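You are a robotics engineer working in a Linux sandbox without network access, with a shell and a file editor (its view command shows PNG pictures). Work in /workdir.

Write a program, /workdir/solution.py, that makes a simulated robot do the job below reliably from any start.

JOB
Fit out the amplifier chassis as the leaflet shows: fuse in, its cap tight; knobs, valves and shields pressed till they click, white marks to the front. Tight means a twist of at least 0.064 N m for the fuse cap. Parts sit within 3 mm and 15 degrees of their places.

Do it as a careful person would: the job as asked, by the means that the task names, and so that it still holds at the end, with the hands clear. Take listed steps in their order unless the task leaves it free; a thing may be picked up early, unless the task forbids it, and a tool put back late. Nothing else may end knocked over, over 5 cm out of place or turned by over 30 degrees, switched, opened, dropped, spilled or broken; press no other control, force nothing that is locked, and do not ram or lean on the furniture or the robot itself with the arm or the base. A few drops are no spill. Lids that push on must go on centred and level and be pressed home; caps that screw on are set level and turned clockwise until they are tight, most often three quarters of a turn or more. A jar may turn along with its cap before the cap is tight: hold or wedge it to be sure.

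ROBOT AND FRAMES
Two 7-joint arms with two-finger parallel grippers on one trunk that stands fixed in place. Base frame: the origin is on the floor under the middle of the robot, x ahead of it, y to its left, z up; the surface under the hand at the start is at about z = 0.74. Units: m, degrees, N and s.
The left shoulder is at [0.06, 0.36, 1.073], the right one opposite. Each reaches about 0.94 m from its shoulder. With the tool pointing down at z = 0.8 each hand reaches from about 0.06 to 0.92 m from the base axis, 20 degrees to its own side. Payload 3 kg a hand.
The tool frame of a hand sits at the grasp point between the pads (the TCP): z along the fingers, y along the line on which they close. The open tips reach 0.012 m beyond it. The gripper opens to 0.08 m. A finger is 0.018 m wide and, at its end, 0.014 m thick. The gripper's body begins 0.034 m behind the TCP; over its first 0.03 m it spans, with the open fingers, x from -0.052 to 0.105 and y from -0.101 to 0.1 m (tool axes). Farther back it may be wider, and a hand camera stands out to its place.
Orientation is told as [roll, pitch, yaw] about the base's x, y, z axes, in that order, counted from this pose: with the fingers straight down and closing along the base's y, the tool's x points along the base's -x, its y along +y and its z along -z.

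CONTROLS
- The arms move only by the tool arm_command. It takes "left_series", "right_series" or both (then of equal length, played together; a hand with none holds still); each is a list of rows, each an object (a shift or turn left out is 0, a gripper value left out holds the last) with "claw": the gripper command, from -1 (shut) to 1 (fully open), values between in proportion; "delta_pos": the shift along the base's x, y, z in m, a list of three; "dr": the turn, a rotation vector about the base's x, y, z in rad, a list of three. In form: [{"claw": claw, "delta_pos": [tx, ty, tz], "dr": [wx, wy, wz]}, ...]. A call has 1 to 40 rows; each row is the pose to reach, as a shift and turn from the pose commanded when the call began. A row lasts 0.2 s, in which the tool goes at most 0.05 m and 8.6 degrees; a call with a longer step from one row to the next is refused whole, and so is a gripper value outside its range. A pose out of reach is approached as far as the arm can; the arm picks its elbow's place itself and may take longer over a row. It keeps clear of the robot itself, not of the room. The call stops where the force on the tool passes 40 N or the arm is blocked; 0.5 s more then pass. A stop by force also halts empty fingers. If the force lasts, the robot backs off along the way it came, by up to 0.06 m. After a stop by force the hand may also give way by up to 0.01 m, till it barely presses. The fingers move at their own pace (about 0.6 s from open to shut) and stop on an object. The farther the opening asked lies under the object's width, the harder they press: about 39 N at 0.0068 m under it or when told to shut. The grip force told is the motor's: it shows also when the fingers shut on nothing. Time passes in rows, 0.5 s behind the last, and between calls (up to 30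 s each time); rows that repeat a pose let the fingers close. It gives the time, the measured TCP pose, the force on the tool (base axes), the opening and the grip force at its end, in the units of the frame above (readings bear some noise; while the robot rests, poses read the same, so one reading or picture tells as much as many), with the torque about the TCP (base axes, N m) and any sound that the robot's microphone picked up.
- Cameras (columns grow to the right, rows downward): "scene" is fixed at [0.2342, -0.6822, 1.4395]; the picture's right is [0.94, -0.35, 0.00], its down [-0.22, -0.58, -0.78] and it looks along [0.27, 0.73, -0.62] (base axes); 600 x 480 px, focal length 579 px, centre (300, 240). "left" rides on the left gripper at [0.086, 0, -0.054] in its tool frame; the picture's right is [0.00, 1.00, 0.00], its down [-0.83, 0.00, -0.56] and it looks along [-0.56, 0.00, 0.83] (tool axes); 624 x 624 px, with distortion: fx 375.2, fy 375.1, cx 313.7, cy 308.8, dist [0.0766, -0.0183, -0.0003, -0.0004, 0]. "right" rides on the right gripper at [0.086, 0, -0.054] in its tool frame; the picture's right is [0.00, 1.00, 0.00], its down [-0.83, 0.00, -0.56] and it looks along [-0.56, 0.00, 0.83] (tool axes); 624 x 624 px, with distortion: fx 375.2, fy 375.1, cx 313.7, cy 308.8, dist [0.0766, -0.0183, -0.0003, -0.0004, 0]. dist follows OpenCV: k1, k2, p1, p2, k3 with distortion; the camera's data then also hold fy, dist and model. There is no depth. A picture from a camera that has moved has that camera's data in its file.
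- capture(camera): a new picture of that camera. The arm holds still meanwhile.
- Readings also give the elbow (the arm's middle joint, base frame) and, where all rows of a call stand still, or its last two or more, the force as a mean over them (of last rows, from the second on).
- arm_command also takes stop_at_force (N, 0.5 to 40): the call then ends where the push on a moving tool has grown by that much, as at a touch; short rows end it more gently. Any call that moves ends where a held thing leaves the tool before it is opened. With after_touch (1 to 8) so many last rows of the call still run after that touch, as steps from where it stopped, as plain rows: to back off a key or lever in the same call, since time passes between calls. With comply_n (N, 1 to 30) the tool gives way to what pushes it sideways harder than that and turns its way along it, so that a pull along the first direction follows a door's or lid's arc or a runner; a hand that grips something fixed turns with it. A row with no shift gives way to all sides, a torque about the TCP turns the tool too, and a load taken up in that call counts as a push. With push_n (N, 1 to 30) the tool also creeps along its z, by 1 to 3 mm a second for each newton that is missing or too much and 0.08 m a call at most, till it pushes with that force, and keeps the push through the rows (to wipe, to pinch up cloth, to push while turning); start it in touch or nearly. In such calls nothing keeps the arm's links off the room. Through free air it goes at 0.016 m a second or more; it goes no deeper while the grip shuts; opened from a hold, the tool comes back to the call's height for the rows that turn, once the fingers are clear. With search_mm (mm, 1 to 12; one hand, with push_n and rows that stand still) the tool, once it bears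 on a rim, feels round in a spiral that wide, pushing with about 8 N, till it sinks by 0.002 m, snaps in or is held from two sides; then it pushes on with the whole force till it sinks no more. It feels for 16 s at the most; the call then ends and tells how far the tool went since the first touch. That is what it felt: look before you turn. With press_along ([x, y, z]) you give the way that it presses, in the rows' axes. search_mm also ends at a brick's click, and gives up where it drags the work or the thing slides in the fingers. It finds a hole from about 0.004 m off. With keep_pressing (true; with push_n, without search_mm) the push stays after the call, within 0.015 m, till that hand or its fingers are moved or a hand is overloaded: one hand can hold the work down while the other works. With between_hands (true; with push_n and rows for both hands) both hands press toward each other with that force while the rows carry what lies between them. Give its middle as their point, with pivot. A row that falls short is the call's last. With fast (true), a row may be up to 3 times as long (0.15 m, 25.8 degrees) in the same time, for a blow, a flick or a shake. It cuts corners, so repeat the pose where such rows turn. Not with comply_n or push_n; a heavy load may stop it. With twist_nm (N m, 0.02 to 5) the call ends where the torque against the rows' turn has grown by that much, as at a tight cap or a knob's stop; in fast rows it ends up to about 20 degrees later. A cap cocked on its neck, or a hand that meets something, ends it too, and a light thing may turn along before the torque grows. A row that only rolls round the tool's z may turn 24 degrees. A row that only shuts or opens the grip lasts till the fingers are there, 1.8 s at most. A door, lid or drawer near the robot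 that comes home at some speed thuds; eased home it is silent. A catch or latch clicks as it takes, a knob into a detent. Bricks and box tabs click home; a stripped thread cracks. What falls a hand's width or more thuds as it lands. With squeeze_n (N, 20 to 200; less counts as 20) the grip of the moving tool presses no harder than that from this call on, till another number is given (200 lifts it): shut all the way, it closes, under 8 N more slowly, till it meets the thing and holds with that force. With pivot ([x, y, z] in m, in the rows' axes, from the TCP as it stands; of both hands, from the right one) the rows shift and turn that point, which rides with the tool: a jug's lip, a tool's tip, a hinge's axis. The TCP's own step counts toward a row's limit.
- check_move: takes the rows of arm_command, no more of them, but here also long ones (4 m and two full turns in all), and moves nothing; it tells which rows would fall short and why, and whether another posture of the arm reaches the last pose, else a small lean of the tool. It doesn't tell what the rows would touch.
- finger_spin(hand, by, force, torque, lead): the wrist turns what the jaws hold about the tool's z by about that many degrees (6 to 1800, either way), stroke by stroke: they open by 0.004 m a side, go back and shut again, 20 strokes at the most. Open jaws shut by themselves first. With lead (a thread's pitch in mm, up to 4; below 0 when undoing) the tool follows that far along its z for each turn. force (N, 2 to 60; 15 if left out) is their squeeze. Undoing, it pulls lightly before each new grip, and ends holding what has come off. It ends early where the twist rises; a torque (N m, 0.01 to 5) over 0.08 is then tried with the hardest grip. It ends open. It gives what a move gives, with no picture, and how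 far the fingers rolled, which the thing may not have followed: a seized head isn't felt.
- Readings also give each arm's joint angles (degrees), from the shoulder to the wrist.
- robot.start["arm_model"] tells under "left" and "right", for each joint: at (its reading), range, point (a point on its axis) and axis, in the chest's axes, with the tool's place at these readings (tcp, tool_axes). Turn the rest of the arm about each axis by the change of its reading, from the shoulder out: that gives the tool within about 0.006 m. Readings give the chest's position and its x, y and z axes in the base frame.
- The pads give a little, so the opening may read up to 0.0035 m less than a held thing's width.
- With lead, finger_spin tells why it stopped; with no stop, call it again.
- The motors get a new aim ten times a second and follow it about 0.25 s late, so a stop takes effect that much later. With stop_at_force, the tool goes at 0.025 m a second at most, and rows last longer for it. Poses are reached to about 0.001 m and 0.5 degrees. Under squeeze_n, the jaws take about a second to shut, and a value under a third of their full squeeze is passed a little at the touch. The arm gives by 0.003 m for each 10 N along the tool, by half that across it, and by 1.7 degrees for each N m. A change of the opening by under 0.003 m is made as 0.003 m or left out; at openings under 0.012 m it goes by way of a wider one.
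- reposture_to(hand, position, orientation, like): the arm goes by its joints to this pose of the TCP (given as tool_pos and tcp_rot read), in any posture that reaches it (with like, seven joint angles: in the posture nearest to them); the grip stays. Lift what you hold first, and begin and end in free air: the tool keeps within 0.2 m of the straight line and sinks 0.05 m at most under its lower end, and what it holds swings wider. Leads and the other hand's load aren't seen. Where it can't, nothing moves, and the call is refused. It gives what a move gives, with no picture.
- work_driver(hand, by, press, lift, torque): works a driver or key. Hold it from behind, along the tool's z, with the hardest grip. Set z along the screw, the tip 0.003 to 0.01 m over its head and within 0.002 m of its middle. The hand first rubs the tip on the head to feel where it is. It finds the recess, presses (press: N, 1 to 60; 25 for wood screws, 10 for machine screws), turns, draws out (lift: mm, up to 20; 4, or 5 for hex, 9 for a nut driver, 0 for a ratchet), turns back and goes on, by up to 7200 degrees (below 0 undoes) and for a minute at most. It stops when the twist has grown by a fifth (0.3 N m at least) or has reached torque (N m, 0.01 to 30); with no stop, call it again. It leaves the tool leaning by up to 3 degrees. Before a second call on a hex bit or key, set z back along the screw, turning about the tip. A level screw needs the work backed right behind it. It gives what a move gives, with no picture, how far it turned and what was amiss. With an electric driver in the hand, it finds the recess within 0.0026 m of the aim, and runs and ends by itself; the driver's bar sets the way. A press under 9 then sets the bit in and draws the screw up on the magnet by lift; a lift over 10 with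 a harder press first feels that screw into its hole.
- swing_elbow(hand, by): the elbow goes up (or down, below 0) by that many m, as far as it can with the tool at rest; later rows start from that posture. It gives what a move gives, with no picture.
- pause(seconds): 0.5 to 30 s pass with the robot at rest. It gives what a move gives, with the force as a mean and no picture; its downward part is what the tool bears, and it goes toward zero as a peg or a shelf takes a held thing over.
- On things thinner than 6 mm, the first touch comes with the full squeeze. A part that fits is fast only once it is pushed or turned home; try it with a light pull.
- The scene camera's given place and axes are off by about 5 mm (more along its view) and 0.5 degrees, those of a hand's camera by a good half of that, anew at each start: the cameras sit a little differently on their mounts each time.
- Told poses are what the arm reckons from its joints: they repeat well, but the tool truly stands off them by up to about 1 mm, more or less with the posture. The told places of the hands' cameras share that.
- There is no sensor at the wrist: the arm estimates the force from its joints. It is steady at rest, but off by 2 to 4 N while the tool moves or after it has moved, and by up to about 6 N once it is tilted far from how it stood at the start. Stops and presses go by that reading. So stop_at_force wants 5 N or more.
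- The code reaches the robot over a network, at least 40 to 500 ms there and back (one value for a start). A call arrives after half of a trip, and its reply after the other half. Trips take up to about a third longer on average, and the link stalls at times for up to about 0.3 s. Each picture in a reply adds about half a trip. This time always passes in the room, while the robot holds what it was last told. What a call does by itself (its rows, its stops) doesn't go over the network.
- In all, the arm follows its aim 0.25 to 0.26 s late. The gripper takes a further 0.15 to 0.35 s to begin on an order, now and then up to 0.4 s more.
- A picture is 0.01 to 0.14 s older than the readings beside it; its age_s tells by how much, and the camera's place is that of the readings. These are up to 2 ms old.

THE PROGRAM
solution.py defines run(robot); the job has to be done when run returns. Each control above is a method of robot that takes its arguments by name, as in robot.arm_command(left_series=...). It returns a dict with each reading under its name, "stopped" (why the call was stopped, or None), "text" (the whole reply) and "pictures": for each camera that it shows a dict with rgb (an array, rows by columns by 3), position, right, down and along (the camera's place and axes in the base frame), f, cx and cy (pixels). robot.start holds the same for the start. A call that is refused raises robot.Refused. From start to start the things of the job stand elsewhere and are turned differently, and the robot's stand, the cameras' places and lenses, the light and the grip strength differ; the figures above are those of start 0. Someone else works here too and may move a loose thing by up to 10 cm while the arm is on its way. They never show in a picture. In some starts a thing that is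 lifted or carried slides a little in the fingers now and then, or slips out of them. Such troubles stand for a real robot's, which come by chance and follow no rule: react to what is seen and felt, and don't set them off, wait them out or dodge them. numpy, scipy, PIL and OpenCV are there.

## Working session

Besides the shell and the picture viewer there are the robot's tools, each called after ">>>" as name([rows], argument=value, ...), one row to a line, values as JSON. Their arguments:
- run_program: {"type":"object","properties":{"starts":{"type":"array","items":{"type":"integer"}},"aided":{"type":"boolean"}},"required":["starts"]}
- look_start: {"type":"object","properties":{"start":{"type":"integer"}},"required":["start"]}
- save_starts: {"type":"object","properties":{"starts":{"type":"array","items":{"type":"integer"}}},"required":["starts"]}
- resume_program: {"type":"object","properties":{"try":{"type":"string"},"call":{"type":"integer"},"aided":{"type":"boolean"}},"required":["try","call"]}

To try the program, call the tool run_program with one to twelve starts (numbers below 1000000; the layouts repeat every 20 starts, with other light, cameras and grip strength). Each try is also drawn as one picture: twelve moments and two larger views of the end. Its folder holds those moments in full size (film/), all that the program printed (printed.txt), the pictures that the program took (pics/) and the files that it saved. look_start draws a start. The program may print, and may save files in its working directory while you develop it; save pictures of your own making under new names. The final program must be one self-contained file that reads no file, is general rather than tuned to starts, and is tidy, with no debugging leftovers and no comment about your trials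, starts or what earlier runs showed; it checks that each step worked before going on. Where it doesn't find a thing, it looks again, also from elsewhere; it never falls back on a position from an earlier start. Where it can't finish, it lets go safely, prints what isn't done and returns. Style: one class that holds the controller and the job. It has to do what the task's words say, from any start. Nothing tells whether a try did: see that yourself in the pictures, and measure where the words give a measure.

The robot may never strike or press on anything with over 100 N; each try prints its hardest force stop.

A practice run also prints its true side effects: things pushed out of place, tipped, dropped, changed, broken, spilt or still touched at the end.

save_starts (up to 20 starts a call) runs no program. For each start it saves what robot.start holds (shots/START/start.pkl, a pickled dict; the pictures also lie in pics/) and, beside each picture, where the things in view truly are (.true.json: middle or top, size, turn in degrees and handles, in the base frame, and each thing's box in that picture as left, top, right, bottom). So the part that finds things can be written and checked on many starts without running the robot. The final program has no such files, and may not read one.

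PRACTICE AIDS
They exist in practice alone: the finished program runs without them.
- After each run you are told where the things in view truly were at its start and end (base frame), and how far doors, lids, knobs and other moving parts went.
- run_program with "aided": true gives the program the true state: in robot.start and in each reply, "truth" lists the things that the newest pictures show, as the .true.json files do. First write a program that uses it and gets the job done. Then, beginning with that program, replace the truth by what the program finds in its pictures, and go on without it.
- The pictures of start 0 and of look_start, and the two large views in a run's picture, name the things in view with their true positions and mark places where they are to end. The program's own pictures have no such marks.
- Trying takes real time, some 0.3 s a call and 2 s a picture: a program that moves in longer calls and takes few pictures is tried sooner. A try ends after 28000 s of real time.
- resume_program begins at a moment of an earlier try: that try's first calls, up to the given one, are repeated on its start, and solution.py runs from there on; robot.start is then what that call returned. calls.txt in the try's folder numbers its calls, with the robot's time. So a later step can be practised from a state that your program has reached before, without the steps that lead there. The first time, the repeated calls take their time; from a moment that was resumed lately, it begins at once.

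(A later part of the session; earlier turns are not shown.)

```bash
cd /workdir && cat dev/see.py
```

```text
from itertools import combinations
from types import SimpleNamespace as Item

import cv2
import numpy as np
from scipy.optimize import least_squares
from scipy.spatial.transform import Rotation

COARSE, FINE = (3, 3, 2, 2, 1.3, 1.3), (2, 1.3, 1.3, 1.3, 0.8, 0.8, 0.8, 0.8)
SURE, LIKELY = 0.55, 0.2  # qualities of a part's fit to the pictures
UP = np.array([0.0, 0.0, 1.0])
TABLE, BOARD, RACK, PLATE = 0.740, 0.749, 0.763, 0.801
MOUNT = np.array([[0, -0.8258, -0.5640, 0.0863], [1, 0, 0, 0], [0, -0.5640, 0.8258, -0.0545], [0, 0, 0, 1]])
SHAFTS = [(-0.055, y) for y in (0.11, 0.055, 0.0, -0.055)]
SMALL_SOCKETS = [(-0.006, y) for y in (0.0, 0.055, 0.11)]
LARGE_SOCKETS = [(0.048, y) for y in (-0.052, 0.058, 0.003)]
HOLDER = (-0.006, -0.075)
TICKS = np.array([(x - gap, y, 0.8017) for row, gap in ((SHAFTS, 0.0165), (SMALL_SOCKETS, 0.0172), (LARGE_SOCKETS, 0.02305)) for x, y in row])


def upright(place, yaw=0.0):
    pose = np.eye(4)
    pose[:3, :3], pose[:3, 3] = Rotation.from_euler("z", yaw, degrees=True).as_matrix(), place
    return pose


def heading(direction):
    return np.degrees(np.arctan2(direction[..., 1], direction[..., 0]))


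def carry(pose, points):
    return np.asarray(points) @ np.swapaxes(pose[..., :3, :3], -1, -2) + pose[..., None, :3, 3]


def grid(*spans):
    return np.stack(np.meshgrid(*spans, indexing="ij"), -1)


def lathe(outline, count=16):
    return np.array([(r * np.cos(a), r * np.sin(a), h) for r, h in outline for a in np.arange(count) * 2 * np.pi / count])


def block(*spans):
    return grid(*spans).reshape(-1, 3)


def post(place, radius, top):
    return lathe([(radius, PLATE), (radius, top)]) + (*place, 0)


FITTINGS = ([block((0.02, 0.076), (-0.155, -0.085), (PLATE, 0.863)), block((0.026, 0.072), (0.096, 0.153), (PLATE, 0.851)),
             post(HOLDER, 0.008, 0.821), post((-0.034, -0.128), 0.006, 0.811)] + [post(p, 0.004, 0.817) for p in SHAFTS] + [post(p, 0.0075, 0.804) for p in SHAFTS]
            + [post(p, 0.0125, 0.810) for p in SMALL_SOCKETS] + [post(p, 0.018, 0.814) for p in LARGE_SOCKETS])
LABELS = [block((x - 0.003, x + 0.003), span, [PLATE]) for x, span in ((-0.0665, (-0.152, -0.112)), (-0.055, (-0.097, -0.068)), (-0.055, (-0.042, -0.014)),
                                                                   (-0.055, (0.02, 0.04)), (-0.055, (0.075, 0.095)), (-0.008, (-0.123, -0.088)))]
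CASE = block((-0.08, 0.08), (-0.16, 0.16), (BOARD, PLATE))
BENCH = [block((-0.23, 0.5), (-0.8, 0.8), (0.7, TABLE)), block((-0.185, 0.105), (-0.35, 0.35), (TABLE, BOARD)),
         block((-0.15, 0.04), (-0.246, -0.21), (BOARD, 0.762)), block((-0.15, 0.01), (0.212, 0.238), (BOARD, 0.759)),
         block((-0.14, -0.11), (-0.32, -0.29), (BOARD, 0.765))]
WORKPLACE = ((-0.23, 0.125), (-0.48, 0.48))
RACKS = {"rectifier": ((-0.15, 0.04), (-0.238, -0.218)), "power valve": ((-0.15, 0.04), (-0.238, -0.218)),
         "small valve": ((-0.15, 0.01), (0.215, 0.235)), "fuse": ((-0.135, -0.115), (-0.315, -0.295))}


def shape(outline, skins, rims, marks=(), holes=(), discs=()):
    """Probes on a turned part, from its outline (radius, height in mm; from the foot to the top)."""
    nodes = np.array(outline, float) / 1000
    runs = np.diff(nodes, axis=0)
    sizes = np.linalg.norm(runs, axis=1)
    normals = runs[:, ::-1] * (1, -1) / sizes[:, None]
    radius, length = nodes.max(0)
    step = np.sqrt(radius * length) / 8
    sides, rings, paint, faces = [], [], [], []
    for k, (run, size, normal, skin) in enumerate(zip(runs, sizes, normals, skins.split())):
        n = int(size / step + 1)
        if normal[0] > 0.2:
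            sides += [(*(nodes[k] + run * (i + 0.5) / n), *normal, side, size / n) for i in range(n) for side in (-1, 1)]
        if k:
            n = max(int(2 * np.pi * nodes[k, 0] / step), 12)
            rings += [(*nodes[k], *normals[k - 1], *normal, 2 * np.pi * (i + 0.5) / n, 2 * np.pi * nodes[k, 0] / n, k in rims, k in holes) for i in range(n)]
        n = int(size / step / 2 + 1)
        for r, h in nodes[k] + run * (np.arange(n)[:, None] + 0.5) / n:
            m = max(int(np.pi * r / step), 6)
            faces += [(r, h, *normal, a, 2 * np.pi * r / m * size / n, list(SKINS).index(skin))
                      for a in 2 * np.pi * ((np.arange(m) + 0.5) / m - 0.5) if abs(a) < 1.57 or abs(normal[1]) > 0.1]
    for r, h in np.array(discs, float).reshape(-1, 2) / 1000:
        rings += [(r, h, 1, 0, 1, 0, a, r * 0.3, 1, 0) for a in np.arange(-1.35, 1.4, 0.3)]
    for width, line in marks:
        line, half = np.array(line, float) / 1000, width / 2000
        for k, (a, b) in enumerate(zip(line, line[1:])):
            size = np.linalg.norm(b - a)
            n, (dr, dh) = int(size / step * 1.5 + 1), (b - a) / size
            paint += [(r, side * half, h, side * dr, 0, side * dh, dh, 0, -dr, size / n)
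                      for r, h in a + (b - a) * (np.arange(n)[:, None] + 0.5) / n for side in (-1, 1)]
            paint += [(r, 0, h, 0, side, 0, dh, 0, -dr, 2 * half) for (r, h), side, end in ((a, 1, k == 0), (b, -1, k == len(line) - 2)) if end]
    return dict(radius=radius, length=length, step=step, hull=lathe([(radius, h) for h in np.linspace(0, length, 5)]), marked=bool(marks),
                sides=np.array(sides).T, rings=np.array(rings, float).T, faces=np.array(faces).T, paint=np.array(paint).reshape(-1, 10))


# Ranges of warmth and of lightness, both counted from the board's, and how much a match tells.
SKINS = {"black": (-0.7, -0.15, -9, 0.2, 1), "red": (0.42, 9, -9, 9, 1), "white": (-0.7, -0.17, 0, 9, 1), "steel": (-0.7, -0.15, -0.6, 9, 1),
         "chrome": (-0.75, -0.15, -9, 9, 1), "glass": (-0.8, -0.08, -9, 9, 0.7), "hole": (-9, 9, -9, -0.7, 1)}
KNOB = dict(outline=[(0, 0), (3.2, 0), (10.8, 0), (10.8, 13.5), (9.1, 17), (0, 17)], rims=(1, 2, 3, 4), holes=(1,),
            marks=[(2.25, [(9.9, 17.3), (0.15, 17.3)]), (2.35, [(11, 0.35), (11, 14.3)])])
KINDS = {
    "black knob": Item(**shape(skins="hole black black black black", **KNOB)),
    "red knob": Item(**shape(skins="hole red red red red", **KNOB)),
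    "fuse": Item(**shape([(0, 0), (2.8, 0), (2.8, 5.8), (2.8, 26), (2.8, 31.8), (0, 31.8)], "steel steel glass steel steel", (1, 2, 3, 4))),
    "fuse cap": Item(**shape([(0, 0.3), (7, 0.3), (10.5, 0.3), (10.5, 21.5), (9.8, 23.6), (0, 23.6)], "hole white white white white", (1, 2, 3, 4), holes=(1,))),
    "small valve": Item(**shape([(0, 8.5), (10.25, 8.5), (10.25, 41.4), (10.25, 48), (9.1, 51.5), (5.75, 53.5), (0, 53.5)], "glass glass chrome chrome chrome chrome", (1,),
                                [(2.4, [(10.6, 10.25), (10.6, 47.3), (8.8, 52), (2.85, 54.7)])], discs=[(8.75, 15.65), (8.75, 41.4)])),
    "shield": Item(**shape([(0, 0), (12.6, 0), (13.45, 0), (13.45, 58), (12, 61), (5.9, 61), (0, 61)], "hole steel glass steel steel hole", (1, 2, 4, 5), holes=(1, 5))),
    "rectifier": Item(**shape([(0, 10.3), (15.3, 10.3), (15.5, 33), (13.3, 34.5), (13.3, 73.7), (10.95, 80), (5.85, 82.4), (0, 83)], "red red red glass chrome chrome chrome", (1, 2),
                              [(2.4, [(13.4, 36.65), (13.4, 74.7), (11.4, 80.5), (3.9, 83.45)]), (3.4, [(16.1, 11.5), (16.1, 29.2)])], discs=[(11.55, 42.1), (11.55, 69.45)])),
    "power valve": Item(**shape([(0, 10), (15.3, 10), (15.5, 32.75), (14.9, 34.25), (14.9, 89.35), (12.4, 95.35), (7.2, 98.3), (0, 99)], "black black black glass chrome chrome chrome", (1, 2),
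                                [(2.4, [(15.1, 34.85), (15.1, 88.9), (12.7, 95.5), (4.1, 99.3)]), (3.4, [(16.1, 10.65), (16.1, 26.25)])], discs=[(12, 43.2), (12, 81.25)])),
}


# How each part is handled: the grip's height above its foot and the opening read there, the foot's height in a rack,
# on meeting its seat, when it is let go and at home, and its places in the leaflet's order.
for name, grip, width, racked, rim, release, home, places in (
        ("black knob", 0.017, 0.0211, None, 0.815, 0.805, 0.804, SHAFTS[:3]),
        ("red knob", 0.017, 0.0211, None, 0.815, 0.805, 0.804, SHAFTS[3:]),
        ("fuse", 0.031, 0.005, 0.749, 0.821, 0.805, 0.801, [HOLDER]),
        ("fuse cap", 0.021, 0.020, None, 0.821, 0.816, 0.813, [HOLDER]),
        ("small valve", 0.045, 0.0201, 0.752, 0.810, 0.804, 0.803, SMALL_SOCKETS),
        ("shield", 0.054, 0.0286, None, 0.810, 0.802, 0.801, SMALL_SOCKETS),
        ("rectifier", 0.071, 0.0258, 0.7505, 0.814, 0.804, 0.803, LARGE_SOCKETS[:1]),
        ("power valve", 0.087, 0.0289, 0.7505, 0.814, 0.804, 0.803, LARGE_SOCKETS[1:])):
    vars(KINDS[name]).update(grip=grip, width=width, racked=racked, rim=rim, release=release, home=home, places=places)


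def make_view(picture, opening):
    left, _, right = np.linalg.svd(np.array([picture["right"], picture["down"], picture["along"]], float).T)
    told = upright(picture["position"])
    told[:3, :3] = left @ right
    view = Item(rgb=picture["rgb"].astype(np.float32), told=told, pose=told, tool=told @ np.linalg.inv(MOUNT), blurred={},
                focal=np.array([picture["f"], picture.get("fy", picture["f"])]), centre=np.array([picture["cx"], picture["cy"]]),
                dist=np.array(picture.get("dist", np.zeros(5)), float), opening=opening)
    return mounted(view, np.zeros(6))


def mounted(view, lens):
    shift = upright(lens[:3])
    shift[:3, :3] = Rotation.from_rotvec(lens[3:]).as_matrix()
    view.pose = view.told @ shift
    view.eye = view.pose[:3, 3]
    return view


def project(view, points):
    local = (points - view.eye) @ view.pose[:3, :3]
    depth = np.maximum(local[..., 2], 1e-3)
    x, y = local[..., 0] / depth, local[..., 1] / depth
    r2 = np.minimum(x * x + y * y, 2.0)
    k1, k2, p1, p2, k3 = view.dist
    gain = 1 + r2 * (k1 + r2 * (k2 + r2 * k3)) + 2 * (p1 * y + p2 * x)
    return np.stack([x * gain + p2 * r2, y * gain + p1 * r2], -1) * view.focal + view.centre


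def sample(image, pixels):
    count = pixels.size // 2
    rows = np.zeros((count // 256 + 1, 256, 2), np.float32)
    rows.reshape(-1, 2)[:count] = pixels.reshape(-1, 2)
    return cv2.remap(image, rows, None, cv2.INTER_LINEAR).reshape(-1, *image.shape[2:])[:count].reshape(pixels.shape[:-1] + image.shape[2:])


def uncovered(view, solids, margin=7):
    mask = np.ones(view.rgb.shape[:2], np.float32)
    for solid in solids:
        if ((solid - view.eye) @ view.pose[:3, 2]).min() > 0.01:
            cv2.fillConvexPoly(mask, cv2.convexHull(project(view, solid).round().astype(np.int32)), 0)
    return cv2.GaussianBlur(cv2.erode(mask, np.ones((margin, margin)), borderValue=0), (0, 0), 1)


def mask_fingers(view):
    pad = block((-0.009, 0.009), (0, 0.0145), (-0.005, 0.012))
    link = np.array([(x, y, z) for x in (-0.0105, 0.0105) for y, z in ((0.007, 0), (0.0145, 0), (0.016, -0.022), (0.027, -0.018), (0.016, -0.045), (0.027, -0.045))])
    view.free = uncovered(view, [carry(view.tool, (piece + (0, view.opening / 2, 0)) * (1, side, 1)) for side in (-1, 1) for piece in (pad, link)], 7 if view.opening > 0.01 else 1)
    view.free[-30:] = 0


def classify(view, frame):
    """Tells for each pixel how well it fits each skin; the board and the chassis give the white balance."""
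    red, green, blue = cv2.split(np.log(cv2.GaussianBlur(view.rgb, (0, 0), 1.2) + 8))
    red = np.where(red > np.log(252), np.maximum(red, 1.6 * green - 0.6 * blue), red)
    tint = cv2.merge([1.5 * red - green - 0.5 * blue, 0.53 * red - green + 0.47 * blue, green])
    spots = block(np.arange(-0.18, 0.1, 0.005), np.arange(-0.345, 0.345, 0.005), [BOARD])
    plate = (np.abs(spots[:, :2]) < (0.08, 0.16)).all(1)
    spots[plate, 2] = PLATE
    pixels = project(view, carry(frame, spots))
    found = sample(tint, pixels) - np.outer(plate, (-0.97, -0.19, 0.09))
    usable = (sample(view.free, pixels) > 0.9) & (np.abs(found[:, 0] - 0.54) < 0.2)
    warmth, purple, light = cv2.split(tint - np.float32(np.median(found[usable], 0) if usable.sum() > 30 else (0.54, 0, 4.5)))
    view.skins = [weight * np.clip(np.min([(warmth - a) / 0.06, (b - warmth) / 0.06, (light - c) / 0.25, (d - light) / 0.25, (purple + 0.06) / 0.03], 0), -1, 1)
                  for a, b, c, d, weight in SKINS.values()]


def facing(poses, eye):
    local = np.einsum("ki,kij->kj", eye - poses[:, :3, 3], poses[:, :3, :3])
    return local, np.hypot(local[:, :1], local[:, 1:2]) + 1e-9, np.arctan2(local[:, 1:2], local[:, :1])


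def visible(view, points, pixels):
    """How far each point is in view: not masked, not inside the ground and not behind the chassis."""
    sight = view.eye - points
    brink = points + sight * np.clip((PLATE - points[..., 2:]) / np.maximum(sight[..., 2:], 0.001), 0, 1)
    return sample(view.free, pixels) * (points[..., 2] > np.maximum(level(view.ground, points), level(view.ground, brink)) - 0.005)


def face_evidence(view, kind, poses):
    """How well the part's faces fit the picture's colours at each pose: marks from -1 to 1 and their weights."""
    local, away, bearing = facing(poses, view.eye)
    r, h, nr, nh, angle, area, skin = kind.faces
    seen = np.maximum(nr * (away * np.cos(angle) - r) + nh * (local[:, 2:] - h), 0) / np.hypot(away, local[:, 2:] - h)
    c, s = np.cos(bearing + angle), np.sin(bearing + angle)
    points = carry(poses, np.stack([r * c, r * s, h + 0 * c], -1))
    pixels = project(view, points)
    skyward = np.maximum(nr * (c * poses[:, 2, :1] + s * poses[:, 2, 1:2]) + nh * poses[:, 2, 2:3], 0)
    marks = np.zeros_like(seen)
    for k in np.unique(skin):
        marks[:, skin == k] = sample(view.skins[int(k)], pixels[:, skin == k])
    return marks, area * seen * (0.3 + 0.7 * skyward) / 0.002 * visible(view, points, pixels)


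def edge_probes(kind, poses, eye, paint):
    """Points, tangents, lengths and expected contrast of the part's outline, rims and white mark, as seen from the eye."""
    local, away, bearing = facing(poses, eye)
    r, h, nr, nh, side, size = kind.sides
    cosine = (r * nr + (h - local[:, 2:]) * nh) / (away * nr)
    angle = bearing + side * np.arccos(np.clip(cosine, -1, 1))
    c, s = np.cos(angle), np.sin(angle)
    groups = [(np.stack([r * c, r * s, h + 0 * c], -1), np.stack([-nh * c, -nh * s, nr + 0 * c], -1), size * (np.abs(cosine) < 1), 0 * c)]
    r, h, nr, nh, mr, mh, angle, size, rim, hole = kind.rings
    below, above = [n * (away * np.cos(angle) - r) + m * (local[:, 2:] - h) > 0 for n, m in ((nr, nh), (mr, mh))]
    c, s = np.cos(bearing + angle), np.sin(bearing + angle)
    groups.append((np.stack([r * c, r * s, h + 0 * c], -1), np.stack([-s, c, 0 * c], -1), size * np.where(rim > 0, below | above, below != above), 0 * c - hole * np.sign(nh)))
    if paint and kind.marked:
        sight = local[:, None] - kind.paint[:, :3]
        seen = np.clip(2.5 * (sight * kind.paint[:, 6:9]).sum(-1) / np.linalg.norm(sight, axis=-1) - 0.3, 0, 1)
        groups.append((kind.paint[:, :3] + 0 * sight, kind.paint[:, 3:6] + 0 * sight, 2 * kind.paint[:, 9] * seen, 1 + 0 * seen))
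    points, tangents, lengths, signs = (np.concatenate(group, 1) for group in zip(*groups))
    return carry(poses, points), tangents @ poses[:, :3, :3].transpose(0, 2, 1), lengths, signs
< truncated lines 245-257 >
..., 0), np.sqrt((step * step).mean(-1)))
    shortening = scale * ((points - view.eye) @ view.pose[:3, 2]) / view.focal[0] / 0.001
    return np.log1p(np.minimum(contrast, 60) / 3) - 0.9, lengths * np.clip(shortening, 0, 1) * visible(view, points, pixels)


def agreement(views, kind, poses, blur, paint=True, faces=True):
    """The evidence for each pose in mm of edge, and how much of the part was there to be seen."""
    total, seen = np.zeros(len(poses)), np.zeros(len(poses))
    for view in views:
        shown = (np.abs(project(view, middle(kind, poses)) - view.centre) < 380).all(1)
        if shown.any():
            for marks, weights in [edge_evidence(view, kind, poses[shown], blur, paint)] + [face_evidence(view, kind, poses[shown]) for _ in range(faces)]:
                total[shown] += 1000 * (marks * weights).sum(1)
                seen[shown] += 1000 * weights.sum(1)
    return total, seen


def quality(views, kind, poses, blur=1.3, hidden=0.0, **terms):
    """The mean evidence for each pose; it tends to the value given as hidden where little is to be seen."""
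    total, seen = agreement(views, kind, poses, blur, **terms)
    return (total + 10 * hidden) / (seen + 10)


def climb(score, spread, blurs, count=60):
    """Maximises score(offsets, blur) by resampling round the best trials, on ever sharper pictures."""
    random = np.random.default_rng(0)
    best, root = np.zeros(len(spread)), np.diag(spread)
    for blur in blurs:
        noise = random.standard_normal((count // 2, len(best))) @ root
        trials = best + np.vstack([noise, -noise])
        steps = trials[np.argsort(-score(trials, blur))[:count // 6]] - best
        root = np.linalg.cholesky(0.7 * steps.T @ steps / len(steps) + 0.3 * root.T @ root).T
        best = best + steps.mean(0)
    return best


def nudged(pose, offsets, pivot, axes=np.eye(3)):
    """The pose shifted along (mm) and leaned about (degrees) the given axes, then spun about its own; pivot is a height on the part."""
    offsets = np.atleast_2d(offsets)
    poses = np.tile(pose, (len(offsets), 1, 1))
    lean, spin = Rotation.from_rotvec(offsets[:, 3:6] @ axes.T, degrees=True), Rotation.from_rotvec(offsets[:, 6:] * UP, degrees=True)
    poses[:, :3, :3] = lean.as_matrix() @ pose[:3, :3] @ spin.as_matrix()
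    poses[:, :3, 3] += offsets[:, :3] @ axes.T / 1000 + pivot * (pose[:3, 2] - poses[:, :3, 2])
    return poses


def refine(views, kind, pose, spread, blurs, pivot=None, axes=np.eye(3), stiffness=1.0, **terms):
    pivot = kind.length / 2 if pivot is None else pivot
    spread = np.array(spread, float) + 1e-3

    def score(offsets, blur):
        return agreement(views, kind, nudged(pose, offsets, pivot, axes), blur, **terms)[0] - stiffness * ((offsets / spread) ** 2).sum(1)

    return nudged(pose, climb(score, spread, blurs), pivot, axes)[0]


def find_mark(views, kind, pose, stiffness=0.0):
    spins = np.arange(-180, 180, 3)
    poses = nudged(pose, np.outer(spins, np.eye(7)[6]), 0)
    return poses[(agreement(views, kind, poses, 1.3, faces=False)[0] - stiffness * np.abs(spins)).argmax()]


def wrap(angle):
    return (angle + 180) % 360 - 180


def relief(solids, margin=0.0):
    """A map of the solids' tops, one cell a millimetre, with the solids grown by the margin."""
    tops = np.zeros((1300, 1800), np.float32)
    for solid in sorted(solids, key=lambda solid: solid[:, 2].max()):
        corners = cv2.convexHull(((solid[:, 1::-1] + (0.9, 0)) * 1000).round().astype(np.int32))
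        top = float(solid[:, 2].max() + (margin if np.ptp(solid[:, 0]) < 0.12 else min(margin, 0.002)))
        cv2.fillConvexPoly(tops, corners, top)
        cv2.polylines(tops, [corners], True, top, max(int(2000 * margin), 1))
    return tops


def level(tops, points):
    cells = np.clip(((points[..., :2] + (0, 0.9)) * 1000).round().astype(int), 0, np.array(tops.shape) - 1)
    return tops[cells[..., 0], cells[..., 1]]


def attitude(pose):
    return "standing" if pose[2, 2] > 0.7 else "inverted" if pose[2, 2] < -0.7 else "lying"


def lying(kind, place, yaw):
    """The pose of a part that lies level, with its middle at this place."""
    return upright(place, yaw)[:, [2, 1, 0, 3]] * (-1, 1, 1, 1) @ upright(-kind.length / 2 * UP)


def spine(kind, pose):
    return carry(pose, np.linspace(0.1, 0.9, 7)[:, None] * kind.length * UP)


def guesses(views, kind, ground, spots, attitudes):
    """For each attitude, the poses in which the part could rest at these spots and which the pictures' colours support."""
    likeness = [np.max([view.skins[int(k)] for k in np.unique(kind.faces[6])], 0) * view.free for view in views]

    def votes(points):
        return sum(sample(image, project(view, points)) for view, image in zip(views, likeness))

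    spots = np.c_[spots, level(ground, spots)]
    spots = spots[(spots[:, 2] > 0) & (spots[:, 2] < PLATE + 0.025)]
    for way in attitudes:
        if way == "lying":
            middles = spots[np.maximum(votes(spots + kind.radius * UP), votes(spots + (kind.radius + 0.01) * UP)) > 0.2]
            poses = np.array([lying(kind, np.zeros(3), yaw) for yaw in range(0, 360, 15)])[None].repeat(len(middles), 0)
            poses[..., :3, 3] += middles[:, None]
            poses = poses.reshape(-1, 4, 4)
            poses[:, 2, 3] = np.quantile(level(ground, spine(kind, poses)), 0.8, axis=1) + kind.radius
            poses = poses[poses[:, 2, 3] < PLATE + 0.04]
            yield poses[np.argsort(-votes(spine(kind, poses)).sum(1))[:1200]]
        else:
            feet = spots.copy()
            if kind.racked and way == "standing":
                feet[np.abs(spots[:, 2] - RACK) < 0.006, 2] = kind.racked
            feet = feet[votes(feet + 0.95 * kind.length * UP) > 0.5]
            poses = np.tile(np.diag([1.0, 1, 1, 1] if way == "standing" else [1.0, -1, -1, 1]), (len(feet), 1, 1))
            poses[:, :3, 3] = feet + (way == "inverted") * kind.length * UP
            yield poses


def middle(kind, pose):
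    return pose[..., :3, 3] + pose[..., :3, 2] * kind.length / 2


def proposals(views, name, ground, frame, anywhere, count):
    """The best fitting poses of this kind of part: where and how such parts are laid out, or anywhere on the bench and any way up."""
    kind = KINDS[name]
    spans = WORKPLACE if anywhere else RACKS.get(name, WORKPLACE)
    spots = carry(frame, block(*[np.arange(a, b, max(0.3 * kind.radius, 0.0015)) for a, b in spans], [0]))[:, :2]
    spots = spots if anywhere else spots[level(ground, spots) < PLATE - 0.01]
    attitudes = ("standing", "lying", "inverted")[:(2 if name == "fuse" else 3) if anywhere else 1 if kind.marked or kind.racked else 2]
    for poses in filter(len, guesses(views, kind, ground, spots, attitudes)):
        scores = np.concatenate([agreement(views, kind, poses[k:k + 200], 2, paint=False)[0] for k in range(0, len(poses), 200)])
        for _ in range(count):
            best = poses[scores.argmax()]
            if scores.max() <= 0:
                break
            scores[np.linalg.norm(middle(kind, poses) - middle(kind, best), axis=1) < max(2 * kind.radius, 0.01)] = 0
            spread = (2, 2, 2, 6, 6, 6, 0) if attitude(best) == "lying" else (1.5, 1.5, 0, 0, 0, 0, 0)
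            yield Item(name=name, kind=kind, pose=refine(views, kind, best, spread, (2, 2, 2, 1.3, 1.3, 1.3), paint=False, stiffness=3))


def masked(views, solids):
    return [Item(**{**vars(view), "free": view.free * uncovered(view, solids)}) for view in views]


def solid(part):
    return carry(part.pose, part.kind.hull)


def detect(views, names, ground, frame, anywhere):
    """Picks parts of these names one by one, each time the one that best explains what is left in the pictures."""
    names, found = list(names), []
    pool = [part for name in dict.fromkeys(names) for part in proposals(views, name, ground, frame, anywhere, names.count(name) + 2)]
    while True:
        for part in pool:
            part.score, part.seen = np.ravel(agreement(views, part.kind, part.pose[None], 1.3, paint=False))
        pool = [part for part in pool if part.name in names and part.score > 0.3 * part.seen + 30]
        if not pool:
            return found + (detect(views, names, ground, frame, anywhere) if found and names else [])
        pool.sort(key=lambda part: part.score ** 2 / part.seen)
        found.append(pool.pop())
        names.remove(found[-1].name)
        views = masked(views, [solid(found[-1])])


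def hole_evidence(view, kind, poses):
    marks, weights = edge_evidence(view, kind, poses, 1.3, False)
    return 1000 * (marks * weights * (edge_probes(kind, poses, view.eye, False)[3] != 0)).sum(1)


def observe(views, part, spread):
    """Fits a resting part to the pictures, which end is which and white mark included, and tells how well it fits."""
    kind, way = part.kind, attitude(part.pose)
    freedom = np.array((1, 1, 0.3, 2, 2, 2, 0) if way == "lying" else (1, 1, 0, 0, 0, 0, 0))
    under = level(views[0].ground, spine(kind, part.pose))
    if way == "lying" and np.ptp(under) < 0.001:
        part.pose = lying(kind, np.r_[middle(kind, part.pose)[:2], under[0] + kind.radius], heading(part.pose[:3, 2]))
        freedom[3:5] = 0.4
    turns = (0, -40, 40, 90) if way == "lying" and kind.length < 3 * kind.radius else (0,)
    poses = nudged(part.pose, np.outer(turns, np.eye(7)[5]), kind.length / 2)
    poses = np.array([refine(views, kind, pose, spread * freedom, COARSE, paint=False) for pose in poses])
    pose = poses[(quality(views, kind, poses, paint=False) - 0.05 * (np.array(turns) != 0)).argmax()]
    ends = [pose]
    if part.name != "fuse" and not (kind.racked and way == "standing"):
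        ends.append(refine(views, kind, pose @ upright(kind.length * UP) * (1, -1, -1, 1), spread * freedom, COARSE, paint=False))
    ends = np.array([find_mark(views, kind, end) if kind.marked else end for end in ends])
    pose = ends[(quality(views, kind, ends) + 0.01 * sum(hole_evidence(view, kind, ends) for view in views) - 0.05 * np.arange(len(ends))).argmax()]
    if way == "lying":
        pose[2, 3] += max(level(views[0].ground, middle(kind, pose)) + kind.radius - middle(kind, pose)[2], 0)
    part.pose = refine(views, kind, pose, 0.8 * freedom + 3 * np.eye(7)[6], FINE, faces=False)
    return quality(views, kind, part.pose[None], hidden=SURE)[0]


def jaw_axes(view):
    across = view.tool[:3, 1]
    return np.c_[np.cross(across, UP), across, UP]


def track_held(view, kind, pose):
    """Where the part sits in the fingers now: it may have slid down, spun and tipped between the pads."""
    axes, pivot = jaw_axes(view), (view.tool[:3, 3] - pose[:3, 3]) @ pose[:3, 2]
    pose = refine([view], kind, pose, (0.2, 0.2, 0, 0, 0, 0, 0), FINE[3:], pivot, axes, paint=False, faces=False)
    drops, spin = np.arange(3, min(1000 * (pivot - kind.length) - 10, -5), -0.75), 0
    for leans, paint in (([0], False), (np.arange(-21, 22, 1.5), True)):
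        slips = np.zeros((len(drops) * len(leans), 7))
        slips[:, [2, 4, 6]] = block(drops, leans, [spin])
        doubt = (slips != 0) @ (0, 0, 0.05, 0, 0.1, 0, 0) + np.abs(slips) @ (0, 0, 0.002, 0, 0.004, 0, 0)
        slip = slips[(quality([view], kind, nudged(pose, slips, pivot, axes), 1, paint=paint, faces=False) - doubt).argmax()]
        if kind.marked:
            slips = slip * (1, 1, 1, 1, 1, 1, 0) + np.outer(np.arange(-90, 91, 3), np.eye(7)[6])
            slip = slips[(agreement([view], kind, nudged(pose, slips, pivot, axes), 1.3, faces=False)[0] - 0.7 * np.abs(slips[:, 6])).argmax()]
            spin = slip[6]
    spread = (0.2, 0.2, 0, 0, 0, 0, 1) + (slip != 0) * (0, 0, 0.4, 0, 0.7, 0, 1)
    return refine([view], kind, nudged(pose, slip, pivot, axes)[0], spread, FINE[3:], pivot, axes, faces=False)


def find_chassis(views):
    """The chassis' frame to about a centimetre, from the pattern of its teal top, and the score of that match."""
    xs, ys = np.arange(0.15, 1.05, 0.002), np.arange(-0.6, 0.6, 0.002)
    teal, count = 0, 0
    for view in views:
        red, green, blue = cv2.split(np.log(cv2.GaussianBlur(view.rgb, (0, 0), 1) + 10))
        pixels = project(view, grid(xs, ys, [PLATE])[:, :, 0])
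        teal = teal + sample(np.clip(4 * (green + blue) - 8 * red - 0.8, -1, 1), pixels)
        count = count + sample(np.ones_like(red), pixels)
    matches = []
    for turn in range(-30, 31, 3):
        spots = grid(*[np.arange(-100, 101) * 0.002] * 2) @ upright(UP, turn)[:2, :2]
        holes = level(FITTING_TOPS, spots + (0.5, 0)) > 0
        top = (np.abs(spots) < (0.078, 0.155)).all(-1) & ~holes
        match = cv2.filter2D(teal / np.maximum(count, 1), -1, np.float32(top / top.sum() - holes / holes.sum()), borderType=cv2.BORDER_CONSTANT)
        i, j = np.unravel_index(match.argmax(), match.shape)
        matches.append((match[i, j], xs[i], ys[j], turn))
    score, x, y, turn = max(matches)
    return upright((x, y, 0), turn), score


def find_ticks(view, frame, reach):
    """The white ticks in front of the shafts and sockets: rows of place on the chassis and pixel."""
    step, found = 0.00025, []
    template = cv2.GaussianBlur(np.pad(np.ones((25, 11), np.float32), ((6, 6), (9, 9))), (0, 0), 1.6)
    n = int(reach / step)
    for tick in TICKS:
        pixels = project(view, carry(frame, tick + step * grid(np.arange(-18 - n, 19 + n), np.arange(-14 - n, 15 + n), [0])[:, :, 0]))
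        match = cv2.matchTemplate(sample(view.rgb, pixels)[..., 0].copy(), template, cv2.TM_CCOEFF_NORMED)
        i, j = np.unravel_index(match.argmax(), match.shape)
        if match[i, j] > 0.85 and 0 < i < 2 * n and 0 < j < 2 * n and sample(view.free, pixels[i + 18, j + 14]) > 0.9:
            peak = [k - n + (a - c) / (a + c - 2 * b) / 2 for k, (a, b, c) in ((i, match[i - 1:i + 2, j]), (j, match[i, j - 1:j + 2]))]
            found.append((*tick, *project(view, carry(frame, [tick + step * np.r_[peak, 0]]))[0]))
    return np.array(found).reshape(-1, 5)


def calibrate(views, frame, lens, trust, reach):
    """Fits the chassis' frame, and the camera's seat on its mount as far as it isn't trusted yet, to the ticks; tells how many agree."""
    def unpack(x):
        return frame @ upright((*x[:2] / 1000, 0), x[2]), lens + (1 - trust) * x[3:] / 1000

    def errors(x):
        moved, seat = unpack(x)
        misfits = [project(mounted(view, seat), carry(moved, ticks[:, :3])) - ticks[:, 3:] for view, ticks in zip(views, seen)]
        return np.r_[2 * np.concatenate(misfits).ravel(), x / (10, 10, 0.5 if trust else 10, 4, 4, 4, 8, 8, 8)]

    x = np.zeros(9)
    for span in (reach, 0.002):
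        seen = [find_ticks(mounted(view, unpack(x)[1]), unpack(x)[0], span) for view in views]
        x = least_squares(errors, x, loss="soft_l1").x
    return *unpack(x), int((np.abs(errors(x)[:-9]).reshape(-1, 2).max(1) < 4).sum())


FITTING_TOPS = relief([fitting + (0.5, 0, 0) for fitting in FITTINGS + [post(SHAFTS[3], 0.013, PLATE)]])
```

```bash
cd /workdir && sed -n 1,360p dev/act.py
```

```text
SHOULDERS = {"left": np.array([0.06, 0.36, 1.073]), "right": np.array([0.06, -0.36, 1.073])}
PARKED = {"left": np.array([0.40, 0.50, 1.10, 0, 0, 0]), "right": np.array([0.40, -0.50, 1.10, 0, 0, 0])}
LEAFLET = [block((0.15 + 0.025 * k, 0.45), (-0.45, 0.45), (TABLE, 0.80 + 0.055 * k)) for k in range(5)]
RISE = np.array([0, 0, 1.0, 0, 0, 0])
YAWS = np.arange(-260, 261, 10.0)
POSTURE = [0, 0, 0, 120, 0, 60, 0]
TIP_GAP = 0.0008  # on top of the finest map's margin
LEAD = 0.0015  # of the fuse cap's thread
TIGHT = 0.1  # N m; above the twist asked for, as its reading is rough


def shell(*spans, step=0.007):
    points = block(*[np.linspace(a, b, int((b - a) / step) + 2) for a, b in spans])
    return points[((points == points.min(0)) | (points == points.max(0))).any(1) & (points[:, 2] > points[:, 2].min())]


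BODY = np.vstack([shell((-0.02, 0.02), (-0.102, 0.102), (-0.075, -0.034)), shell((-0.052, -0.02), (-0.03, 0.03), (-0.082, -0.045)),
                  shell((0.078, 0.111), (-0.016, 0.016), (-0.083, -0.049)), shell((0.02, 0.08), (-0.008, 0.008), (-0.1, -0.07)),
                  lathe([(0.046, z) for z in (-0.107, -0.15, -0.2, -0.25)], 24)])
FINGER = shell((-0.01, 0.01), (0, 0.014), (-0.034, 0.012), step=0.005)
FINGER[:, 1] *= np.interp(FINGER[:, 2], (-0.022, 0.012), (1.86, 1))


def fingers(opening):
    finger = FINGER + (0, opening / 2, 0)
    return np.vstack([finger, finger * (1, -1, 1)])


def matrix(poses):
    """The tool's frames at poses given as position, roll, pitch and yaw."""
    poses = np.asarray(poses, float)
    frames = np.tile(np.eye(4), (*poses.shape[:-1], 1, 1))
    frames[..., :3, :3] = Rotation.from_euler("xyz", poses[..., 3:], degrees=True).as_matrix() * (-1, 1, -1)
    frames[..., :3, 3] = poses[..., :3]
    return frames


def strain(hand, poses):
    """How awkward each pose is for the arm; infinite beyond its reach."""
    along = matrix(poses)[..., :3, 2]
    arm = poses[..., :3] - 0.207 * along - SHOULDERS[hand]
    span = np.hypot((arm * along).sum(-1), np.linalg.norm(np.cross(arm, along), axis=-1) - 0.088)
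    twist = np.abs((heading(arm) - poses[..., 5]) * (1 if hand == "right" else -1) + 45)
    cost = 20 * np.maximum(span - 0.62, 0) + np.maximum(twist - 130, 0) / 30 + np.abs(poses[..., 5]) / 180
    return np.where((span < 0.712) & (twist < 160), cost, np.inf)


def clearance(poses, points, tops):
    """How far the lowest of these points of the hand stays above the map at each pose."""
    points = carry(matrix(poses), points)
    return (points[..., 2] - level(tops, points)).min(-1)


def hardship(hand, poses, opening, maps):
    """The strain and pitch of each pose, plus a cost for coming near the obstacles in the maps (of growing margin)."""
    cost = strain(hand, poses) + np.abs(poses[:, 4]) / 25 + (poses[:, 4] / 30) ** 2
    possible = np.isfinite(cost)
    if possible.any():
        points = carry(matrix(poses[possible]), np.vstack([BODY, fingers(opening)]))
        for tops, penalty in zip(maps, (np.inf, 1.5, 1)):
            cost[possible] += np.where((points[..., 2] < level(tops, points)).any(1), penalty, 0)
    return cost


def gripped(tool, pose):
    """The part's pose in the tool's frame, centred between the pads as they force it to be."""
    grip = np.linalg.inv(tool) @ pose
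    along = grip[:3, 2] * (1, 0, 1) / np.linalg.norm(grip[[0, 2], 2])
    across = np.cross(along, grip[:3, 0])
    across /= np.linalg.norm(across)
    grip[:3] = np.c_[np.cross(across, along), across, along, grip[:3, 3] * (1, 0, 1)]
    return grip


def lean(grip):
    """The tool's pitch at which the part stands upright."""
    return np.degrees(np.arctan2(grip[0, 2], -grip[2, 2]))


def placing(grip, foot, pitch, yaws):
    """The tool's poses that put the held part's foot there."""
    poses = np.array([(0, 0, 0, 0, pitch, yaw) for yaw in yaws], float)
    poses[:, :3] = foot - (matrix(poses) @ grip)[:, :3, 3]
    return poses


def resting(kind, grip, spot, pitch, yaws, tops):
    """The tool's poses that set the held part down on this spot, raised as far as the fingertips need; only those that leave it room."""
    prone = abs(pitch - lean(grip)) > 45
    poses = placing(grip @ upright(prone * kind.length / 2 * UP), spot, pitch, yaws)
    poses = poses[clearance(poses, carry(grip, kind.hull), tops) > -0.005]
    poses[:, 2] += np.clip(TIP_GAP - clearance(poses, fingers(kind.width), tops), 0, 0.008)
    return poses


def grasp_choices(part, pitches):
    """Rows of the tool's pitch, its yaw, and its shift from the usual grip: along a lying part, or to the side of a standing one."""
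    if attitude(part.pose) == "lying":
        choices = block(pitches, heading(part.pose[:3, 2]) + np.arange(-360, 361, 180), -part.kind.length * np.arange(4) / 4)
    else:
        choices = block(pitches, YAWS, (0, -0.005, 0.005))
    return choices[(choices[:, 2] == 0) | (np.abs(choices[:, 0]) <= 10)]


def grasps(part, choices, tops):
    """The tool's poses that straddle the part, raised as far as the hand needs, and the risks of their shallow or shifted grips."""
    kind, way, (pitch, yaw, shift) = part.kind, attitude(part.pose), choices.T
    point = carry(part.pose, [(kind.length - kind.grip if way == "inverted" else kind.grip) * UP])
    along = part.pose[:3, 2] if way == "lying" else np.c_[np.cos(np.radians(yaw)), np.sin(np.radians(yaw)), 0 * yaw]
    poses = np.c_[point + shift[:, None] * along, 0 * pitch, pitch, yaw]
    lift = np.maximum(TIP_GAP - clearance(poses, np.vstack([BODY, fingers(kind.width), fingers(kind.width + 0.014)]), tops), 0)
    poses[:, 2] += lift
    if way != "lying":
        return poses, np.where(lift < 0.005, 200 * lift + 300 * np.abs(shift), np.inf)
    depth = 0.012 * np.cos(np.radians(pitch)) + 0.01 * np.abs(np.sin(np.radians(pitch))) - lift
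    least = np.where(np.abs(pitch) > 5, min(kind.radius - 0.0045, 0.005), -0.0025)
    return poses, np.where(depth > least, 300 * np.maximum(0.005 - depth, 0) + np.abs(shift / kind.length + 0.25) * (np.abs(pitch) <= 10), np.inf)


def gap(part, other):
    """The room between two parts, seen from above."""
    return np.linalg.norm((solid(part)[:, None] - solid(other))[..., :2], axis=-1).min()


def mark_yaw(grip, front):
    """The tool's yaw at which the upright part's white mark points along front."""
    return wrap(heading(front) - heading((matrix((0, 0, 0, 0, lean(grip), 0)) @ grip)[:3, 0]))


class Fitter:
    """Fits out the amplifier chassis with two arms, guided by the hands' cameras."""

    def __init__(self, robot):
        self.robot, self.state = robot, robot.start
        self.aim = {hand: np.r_[self.state[hand + "_tool_pos"], self.state[hand + "_tcp_rot"]] for hand in SHOULDERS}
        self.opening = dict.fromkeys(SHOULDERS, 0.08)
        self.lens = {hand: np.zeros(6) for hand in SHOULDERS}
        self.grips_seen = dict.fromkeys(SHOULDERS, 0)
        self.offset = np.zeros(6)  # from the tool's reading to its place as the last picture has it
        self.bench = self.chassis = None
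        self.loose, self.fitted, self.mirages, self.barred = [], [], [], []
        self.held = self.grip = None
        self.clicked = False

    # What stands where

    def fixed(self):
        return [carry(self.bench, piece) for piece in BENCH] + [carry(self.chassis, piece) for piece in [CASE] + FITTINGS]

    def others(self, *parts):
        return [other for other in self.loose + self.fitted if all(other is not part for part in (self.held, *parts))]

    def obstacles(self, *absent):
        return self.fixed() + [carry(self.bench, piece) for piece in LEAFLET] + [solid(other) for other in self.others(*absent)]

    def maps(self, *absent):
        return [relief(self.obstacles(*absent), margin) for margin in (0.002, 0.005, 0.009)]

    def missing(self):
        return [name for name, kind in KINDS.items() for _ in kind.places[sum(part.name == name for part in self.loose + self.fitted):]]

    def forget(self, part):
        self.loose = [other for other in self.loose if other is not part]

    def miss(self, part):
        """Notes that the part wasn't to be had where it seemed to be, so that it is looked for anew."""
        self.forget(part)
        self.mirages.append(part)

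    def seat(self, place, height):
        return carry(self.chassis, [(*place, height)])[0]

    def front(self):
        return -self.chassis[:3, 0]

    # Moving

    def measured(self, hand):
        pose = np.r_[self.state[hand + "_tool_pos"], self.state[hand + "_tcp_rot"]]
        pose[5] = self.aim[hand][5] + wrap(pose[5] - self.aim[hand][5])
        return pose

    def width(self, hand):
        return self.state[hand + "_gripper_width"]

    def holding(self, hand):
        return self.width(hand) > self.held.kind.width / 2

    def path(self, start, goals, step, turn=8.0):
        poses = []
        for goal in goals:
            count = int(max(np.linalg.norm(goal[:3] - start[:3]) / step, np.linalg.norm(goal[3:] - start[3:]) / turn)) + 1
            poses += list(np.linspace(start, goal, count + 1)[1:])
            start = goal
        return poses

    def rows(self, hand, poses):
        turns = Rotation.from_matrix(matrix(poses)[:, :3, :3] @ matrix(self.aim[hand])[:3, :3].T).as_rotvec()
        return [{"delta_pos": (pose[:3] - self.aim[hand][:3]).tolist(), "dr": turn.tolist()} for pose, turn in zip(poses, turns)]

    def send(self, hand, poses, opening=None, **options):
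        """Plays the poses as one call, and tells whether the hand got to the last."""
        rows = self.rows(hand, poses)
        if opening is not None:
            self.opening[hand] = min(opening, 0.08)
            rows = [dict(row, claw=self.opening[hand] / 0.04 - 1) for row in rows]
        self.state = self.robot.arm_command(**{hand + "_series": rows}, **options)
        self.clicked |= "snap" in self.state["text"]
        self.aim[hand] = poses[-1].copy()
        error = self.measured(hand) - poses[-1]
        arrived = not self.state["stopped"] and np.linalg.norm(error[:3]) < 0.003 and np.abs(error[3:]).max() < 2
        if not arrived or "push_n" in options:
            self.aim[hand] += error
        return arrived

    def move(self, hand, *goals, step=0.045, **options):
        poses = self.path(self.aim[hand], goals, step)
        return all(self.send(hand, poses[k:k + 40], **options) for k in range(0, len(poses), 40))

    def hold(self, hand, rows=1, **options):
        return self.send(hand, [self.aim[hand]] * rows, **options)

    def rise(self, hand, by=0.04):
        goal = self.measured(hand) + by * RISE
        return any(self.move(hand, goal, step=0.02) for _ in range(2))

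    def route(self, hand, start, goal):
        """Up, across above everything in the way, and down."""
        points = np.vstack([BODY, fingers(self.opening[hand]), fingers(0.08)] + ([carry(self.grip, self.held.kind.hull)] if self.held else []))
        flat = np.array([start] + self.path(start, [goal], 0.012, 4)) * (1 - RISE)
        height = 0.003 - clearance(flat, points, np.maximum(relief(self.obstacles(), 0.012), PLATE + 0.024)).min()
        return [flat[0] + max(height, start[2]) * RISE, flat[-1] + max(height, goal[2]) * RISE, goal]

    def park(self, hand):
        if np.linalg.norm((self.aim[hand] - PARKED[hand])[:3]) > 0.03:
            self.move(hand, *self.route(hand, self.aim[hand], PARKED[hand]))

    def make_room(self, hand):
        self.park("left" if hand == "right" else "right")

    def unwind(self, hand):
        """Brings an arm whose shoulder has wound up back to its plain posture, and tells whether it did."""
        if np.abs(self.state[hand + "_joint angles"])[[0, 2]].max() < 100:
            return False
        self.park(hand)
        try:
            self.state = self.robot.reposture_to(hand=hand, position=PARKED[hand][:3].tolist(), orientation=[0, 0, 0], like=POSTURE)
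        except self.robot.Refused:
            return False
        self.aim[hand] = PARKED[hand].copy()
        return True

    def travel(self, hand, goal, opening=None):
        self.make_room(hand)
        for _ in range(2):
            up, across, down = self.route(hand, self.aim[hand], goal)
            if opening is None:
                arrived = self.move(hand, up, across, down)
            else:
                arrived = (up[2] - self.aim[hand][2] < 0.002 or self.move(hand, up)) and self.move(hand, across, down, opening=opening)
            if arrived or "out of reach" not in self.state["text"] or not self.unwind(hand):
                break
        return arrived

    def reachable(self, hand, goals):
        self.make_room(hand)
        poses = self.path(self.aim[hand], goals, 0.3, 60)
        return "every row is in reach" in self.robot.check_move(**{hand + "_series": self.rows(hand, poses)})["text"]

    # Looking

    def picture(self, hand, subject=None):
        """A new picture, with the fingers blanked out, and also the parts in front of the subject under the hand."""
        view = make_view(self.robot.capture(camera=hand)["pictures"][hand], self.width(hand))
        mask_fingers(mounted(view, self.lens[hand]))
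        self.offset = np.r_[view.tool[:3, 3] - self.measured(hand)[:3], 0, 0, 0]
        view.ground = relief(self.fixed())
        classify(view, self.chassis)
        if subject:
            near = np.linalg.norm((view.tool[:3, 3] - view.eye)[:2]) - 0.015
            view.free *= uncovered(view, [solid(part) for part in self.others(subject) if np.linalg.norm((part.pose[:3, 3] - view.eye)[:2]) < near], 3)
        return view

    def look(self, hand, eye, pitch, yaw=0, subject=None):
        """A picture from this place, or from as near it as the arm gets."""
        pose = np.array([0, 0, 0, 0, pitch, yaw], float)
        pose[:3] = eye - (matrix(pose) @ MOUNT)[:3, 3]
        for _ in range(40):
            if np.isinf(strain(hand, pose)):
                inward = (SHOULDERS[hand] - pose[:3])[:2]
                pose[:2] += 0.005 * inward / np.linalg.norm(inward)
        self.travel(hand, pose, opening=None if self.held else 0.08)
        return self.picture(hand, subject)

    def survey(self, hand, x=-0.16, ys=(0.33, 0.18, 0.03), pitch=15):
        side = 1 if hand == "left" else -1
        return [self.look(hand, carry(self.bench, [(x, side * y, 1.05)])[0], pitch, heading(self.bench[:3, 0])) for y in ys]

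    def locate(self, hand, view, frame=None, reach=0.005):
        """Brings the chassis' frame in line with the ticks in this picture, and tells whether it shows any."""
        frame, _, ticks = calibrate([view], self.chassis if frame is None else frame, self.lens[hand], 1, reach)
        if ticks >= 2:
            for part in self.fitted:
                part.pose = frame @ np.linalg.inv(self.chassis) @ part.pose
            self.chassis = frame
        return ticks >= 2

    def relocate(self, hand):
        """Finds the chassis anew from above."""
        view = self.look(hand, self.seat((-0.16, 0), 1.08), 5)
        return self.locate(hand, view, find_chassis([view])[0], 0.012)

    def get_bearings(self):
        """Finds the chassis, calibrates both hands' cameras on it and lists the parts."""
        views = [make_view(self.state["pictures"][hand], 0.08) for hand in SHOULDERS]
        self.chassis, score = find_chassis(views)
        for hand, shoulder in SHOULDERS.items():
            self.bench = self.chassis
            if score < 0.6:
                views.append(self.look(hand, (0.38, shoulder[1] / 2, 1.22), 5))
                self.chassis, score = find_chassis(views)
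        views = []
        for hand in SHOULDERS:
            mine = self.calibrate_camera(hand)
            if not mine:
                return False
            views += mine
        for view in views:
            view.ground = relief(self.fixed())
            classify(view, self.chassis)
        self.take_stock(views)
        return True

    def calibrate_camera(self, hand):
        """Fits the camera's seat on its mount to pictures of the chassis from several sides, and returns these."""
        side = 1 if hand == "left" else -1
        for attempt in range(3):
            self.bench = self.chassis
            views = self.survey(hand, x=-0.16 - 0.04 * attempt)
            frame, score = find_chassis(views)
            if score > 0.6:
                self.chassis = self.bench = frame
            for yaw in (-80 * side, 30 * side):
                views.append(self.look(hand, self.seat((-0.03, 0.02 + 0.02 * side), 0.98) - 0.1 * upright(UP, yaw)[:3, 0], -5, yaw))
            frame, lens, ticks = calibrate(views, self.chassis, self.lens[hand], 0, 0.012)
            if ticks >= 15:
                self.chassis, self.bench, self.lens[hand] = frame, frame, lens
                return [mounted(view, lens) for view in views]
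        return []

    def take_stock(self, views):
        """Checks the loose parts against the pictures, and looks in them for those that are missing."""
        self.loose = [part for part in self.loose if observe(views, part, 2) > LIKELY]
        mirages = [a for a in self.mirages if sum(np.linalg.norm(middle(a.kind, a.pose) - middle(b.kind, b.pose)) < 0.015 for b in self.mirages) > 2]
        for anywhere in (False, True):
            covered = [carry(self.chassis, piece) for piece in FITTINGS + LABELS] + [solid(part) for part in self.loose + self.fitted + mirages]
            found = detect(masked(views, covered), self.missing(), views[0].ground, self.bench, anywhere)
            for part in found:
```

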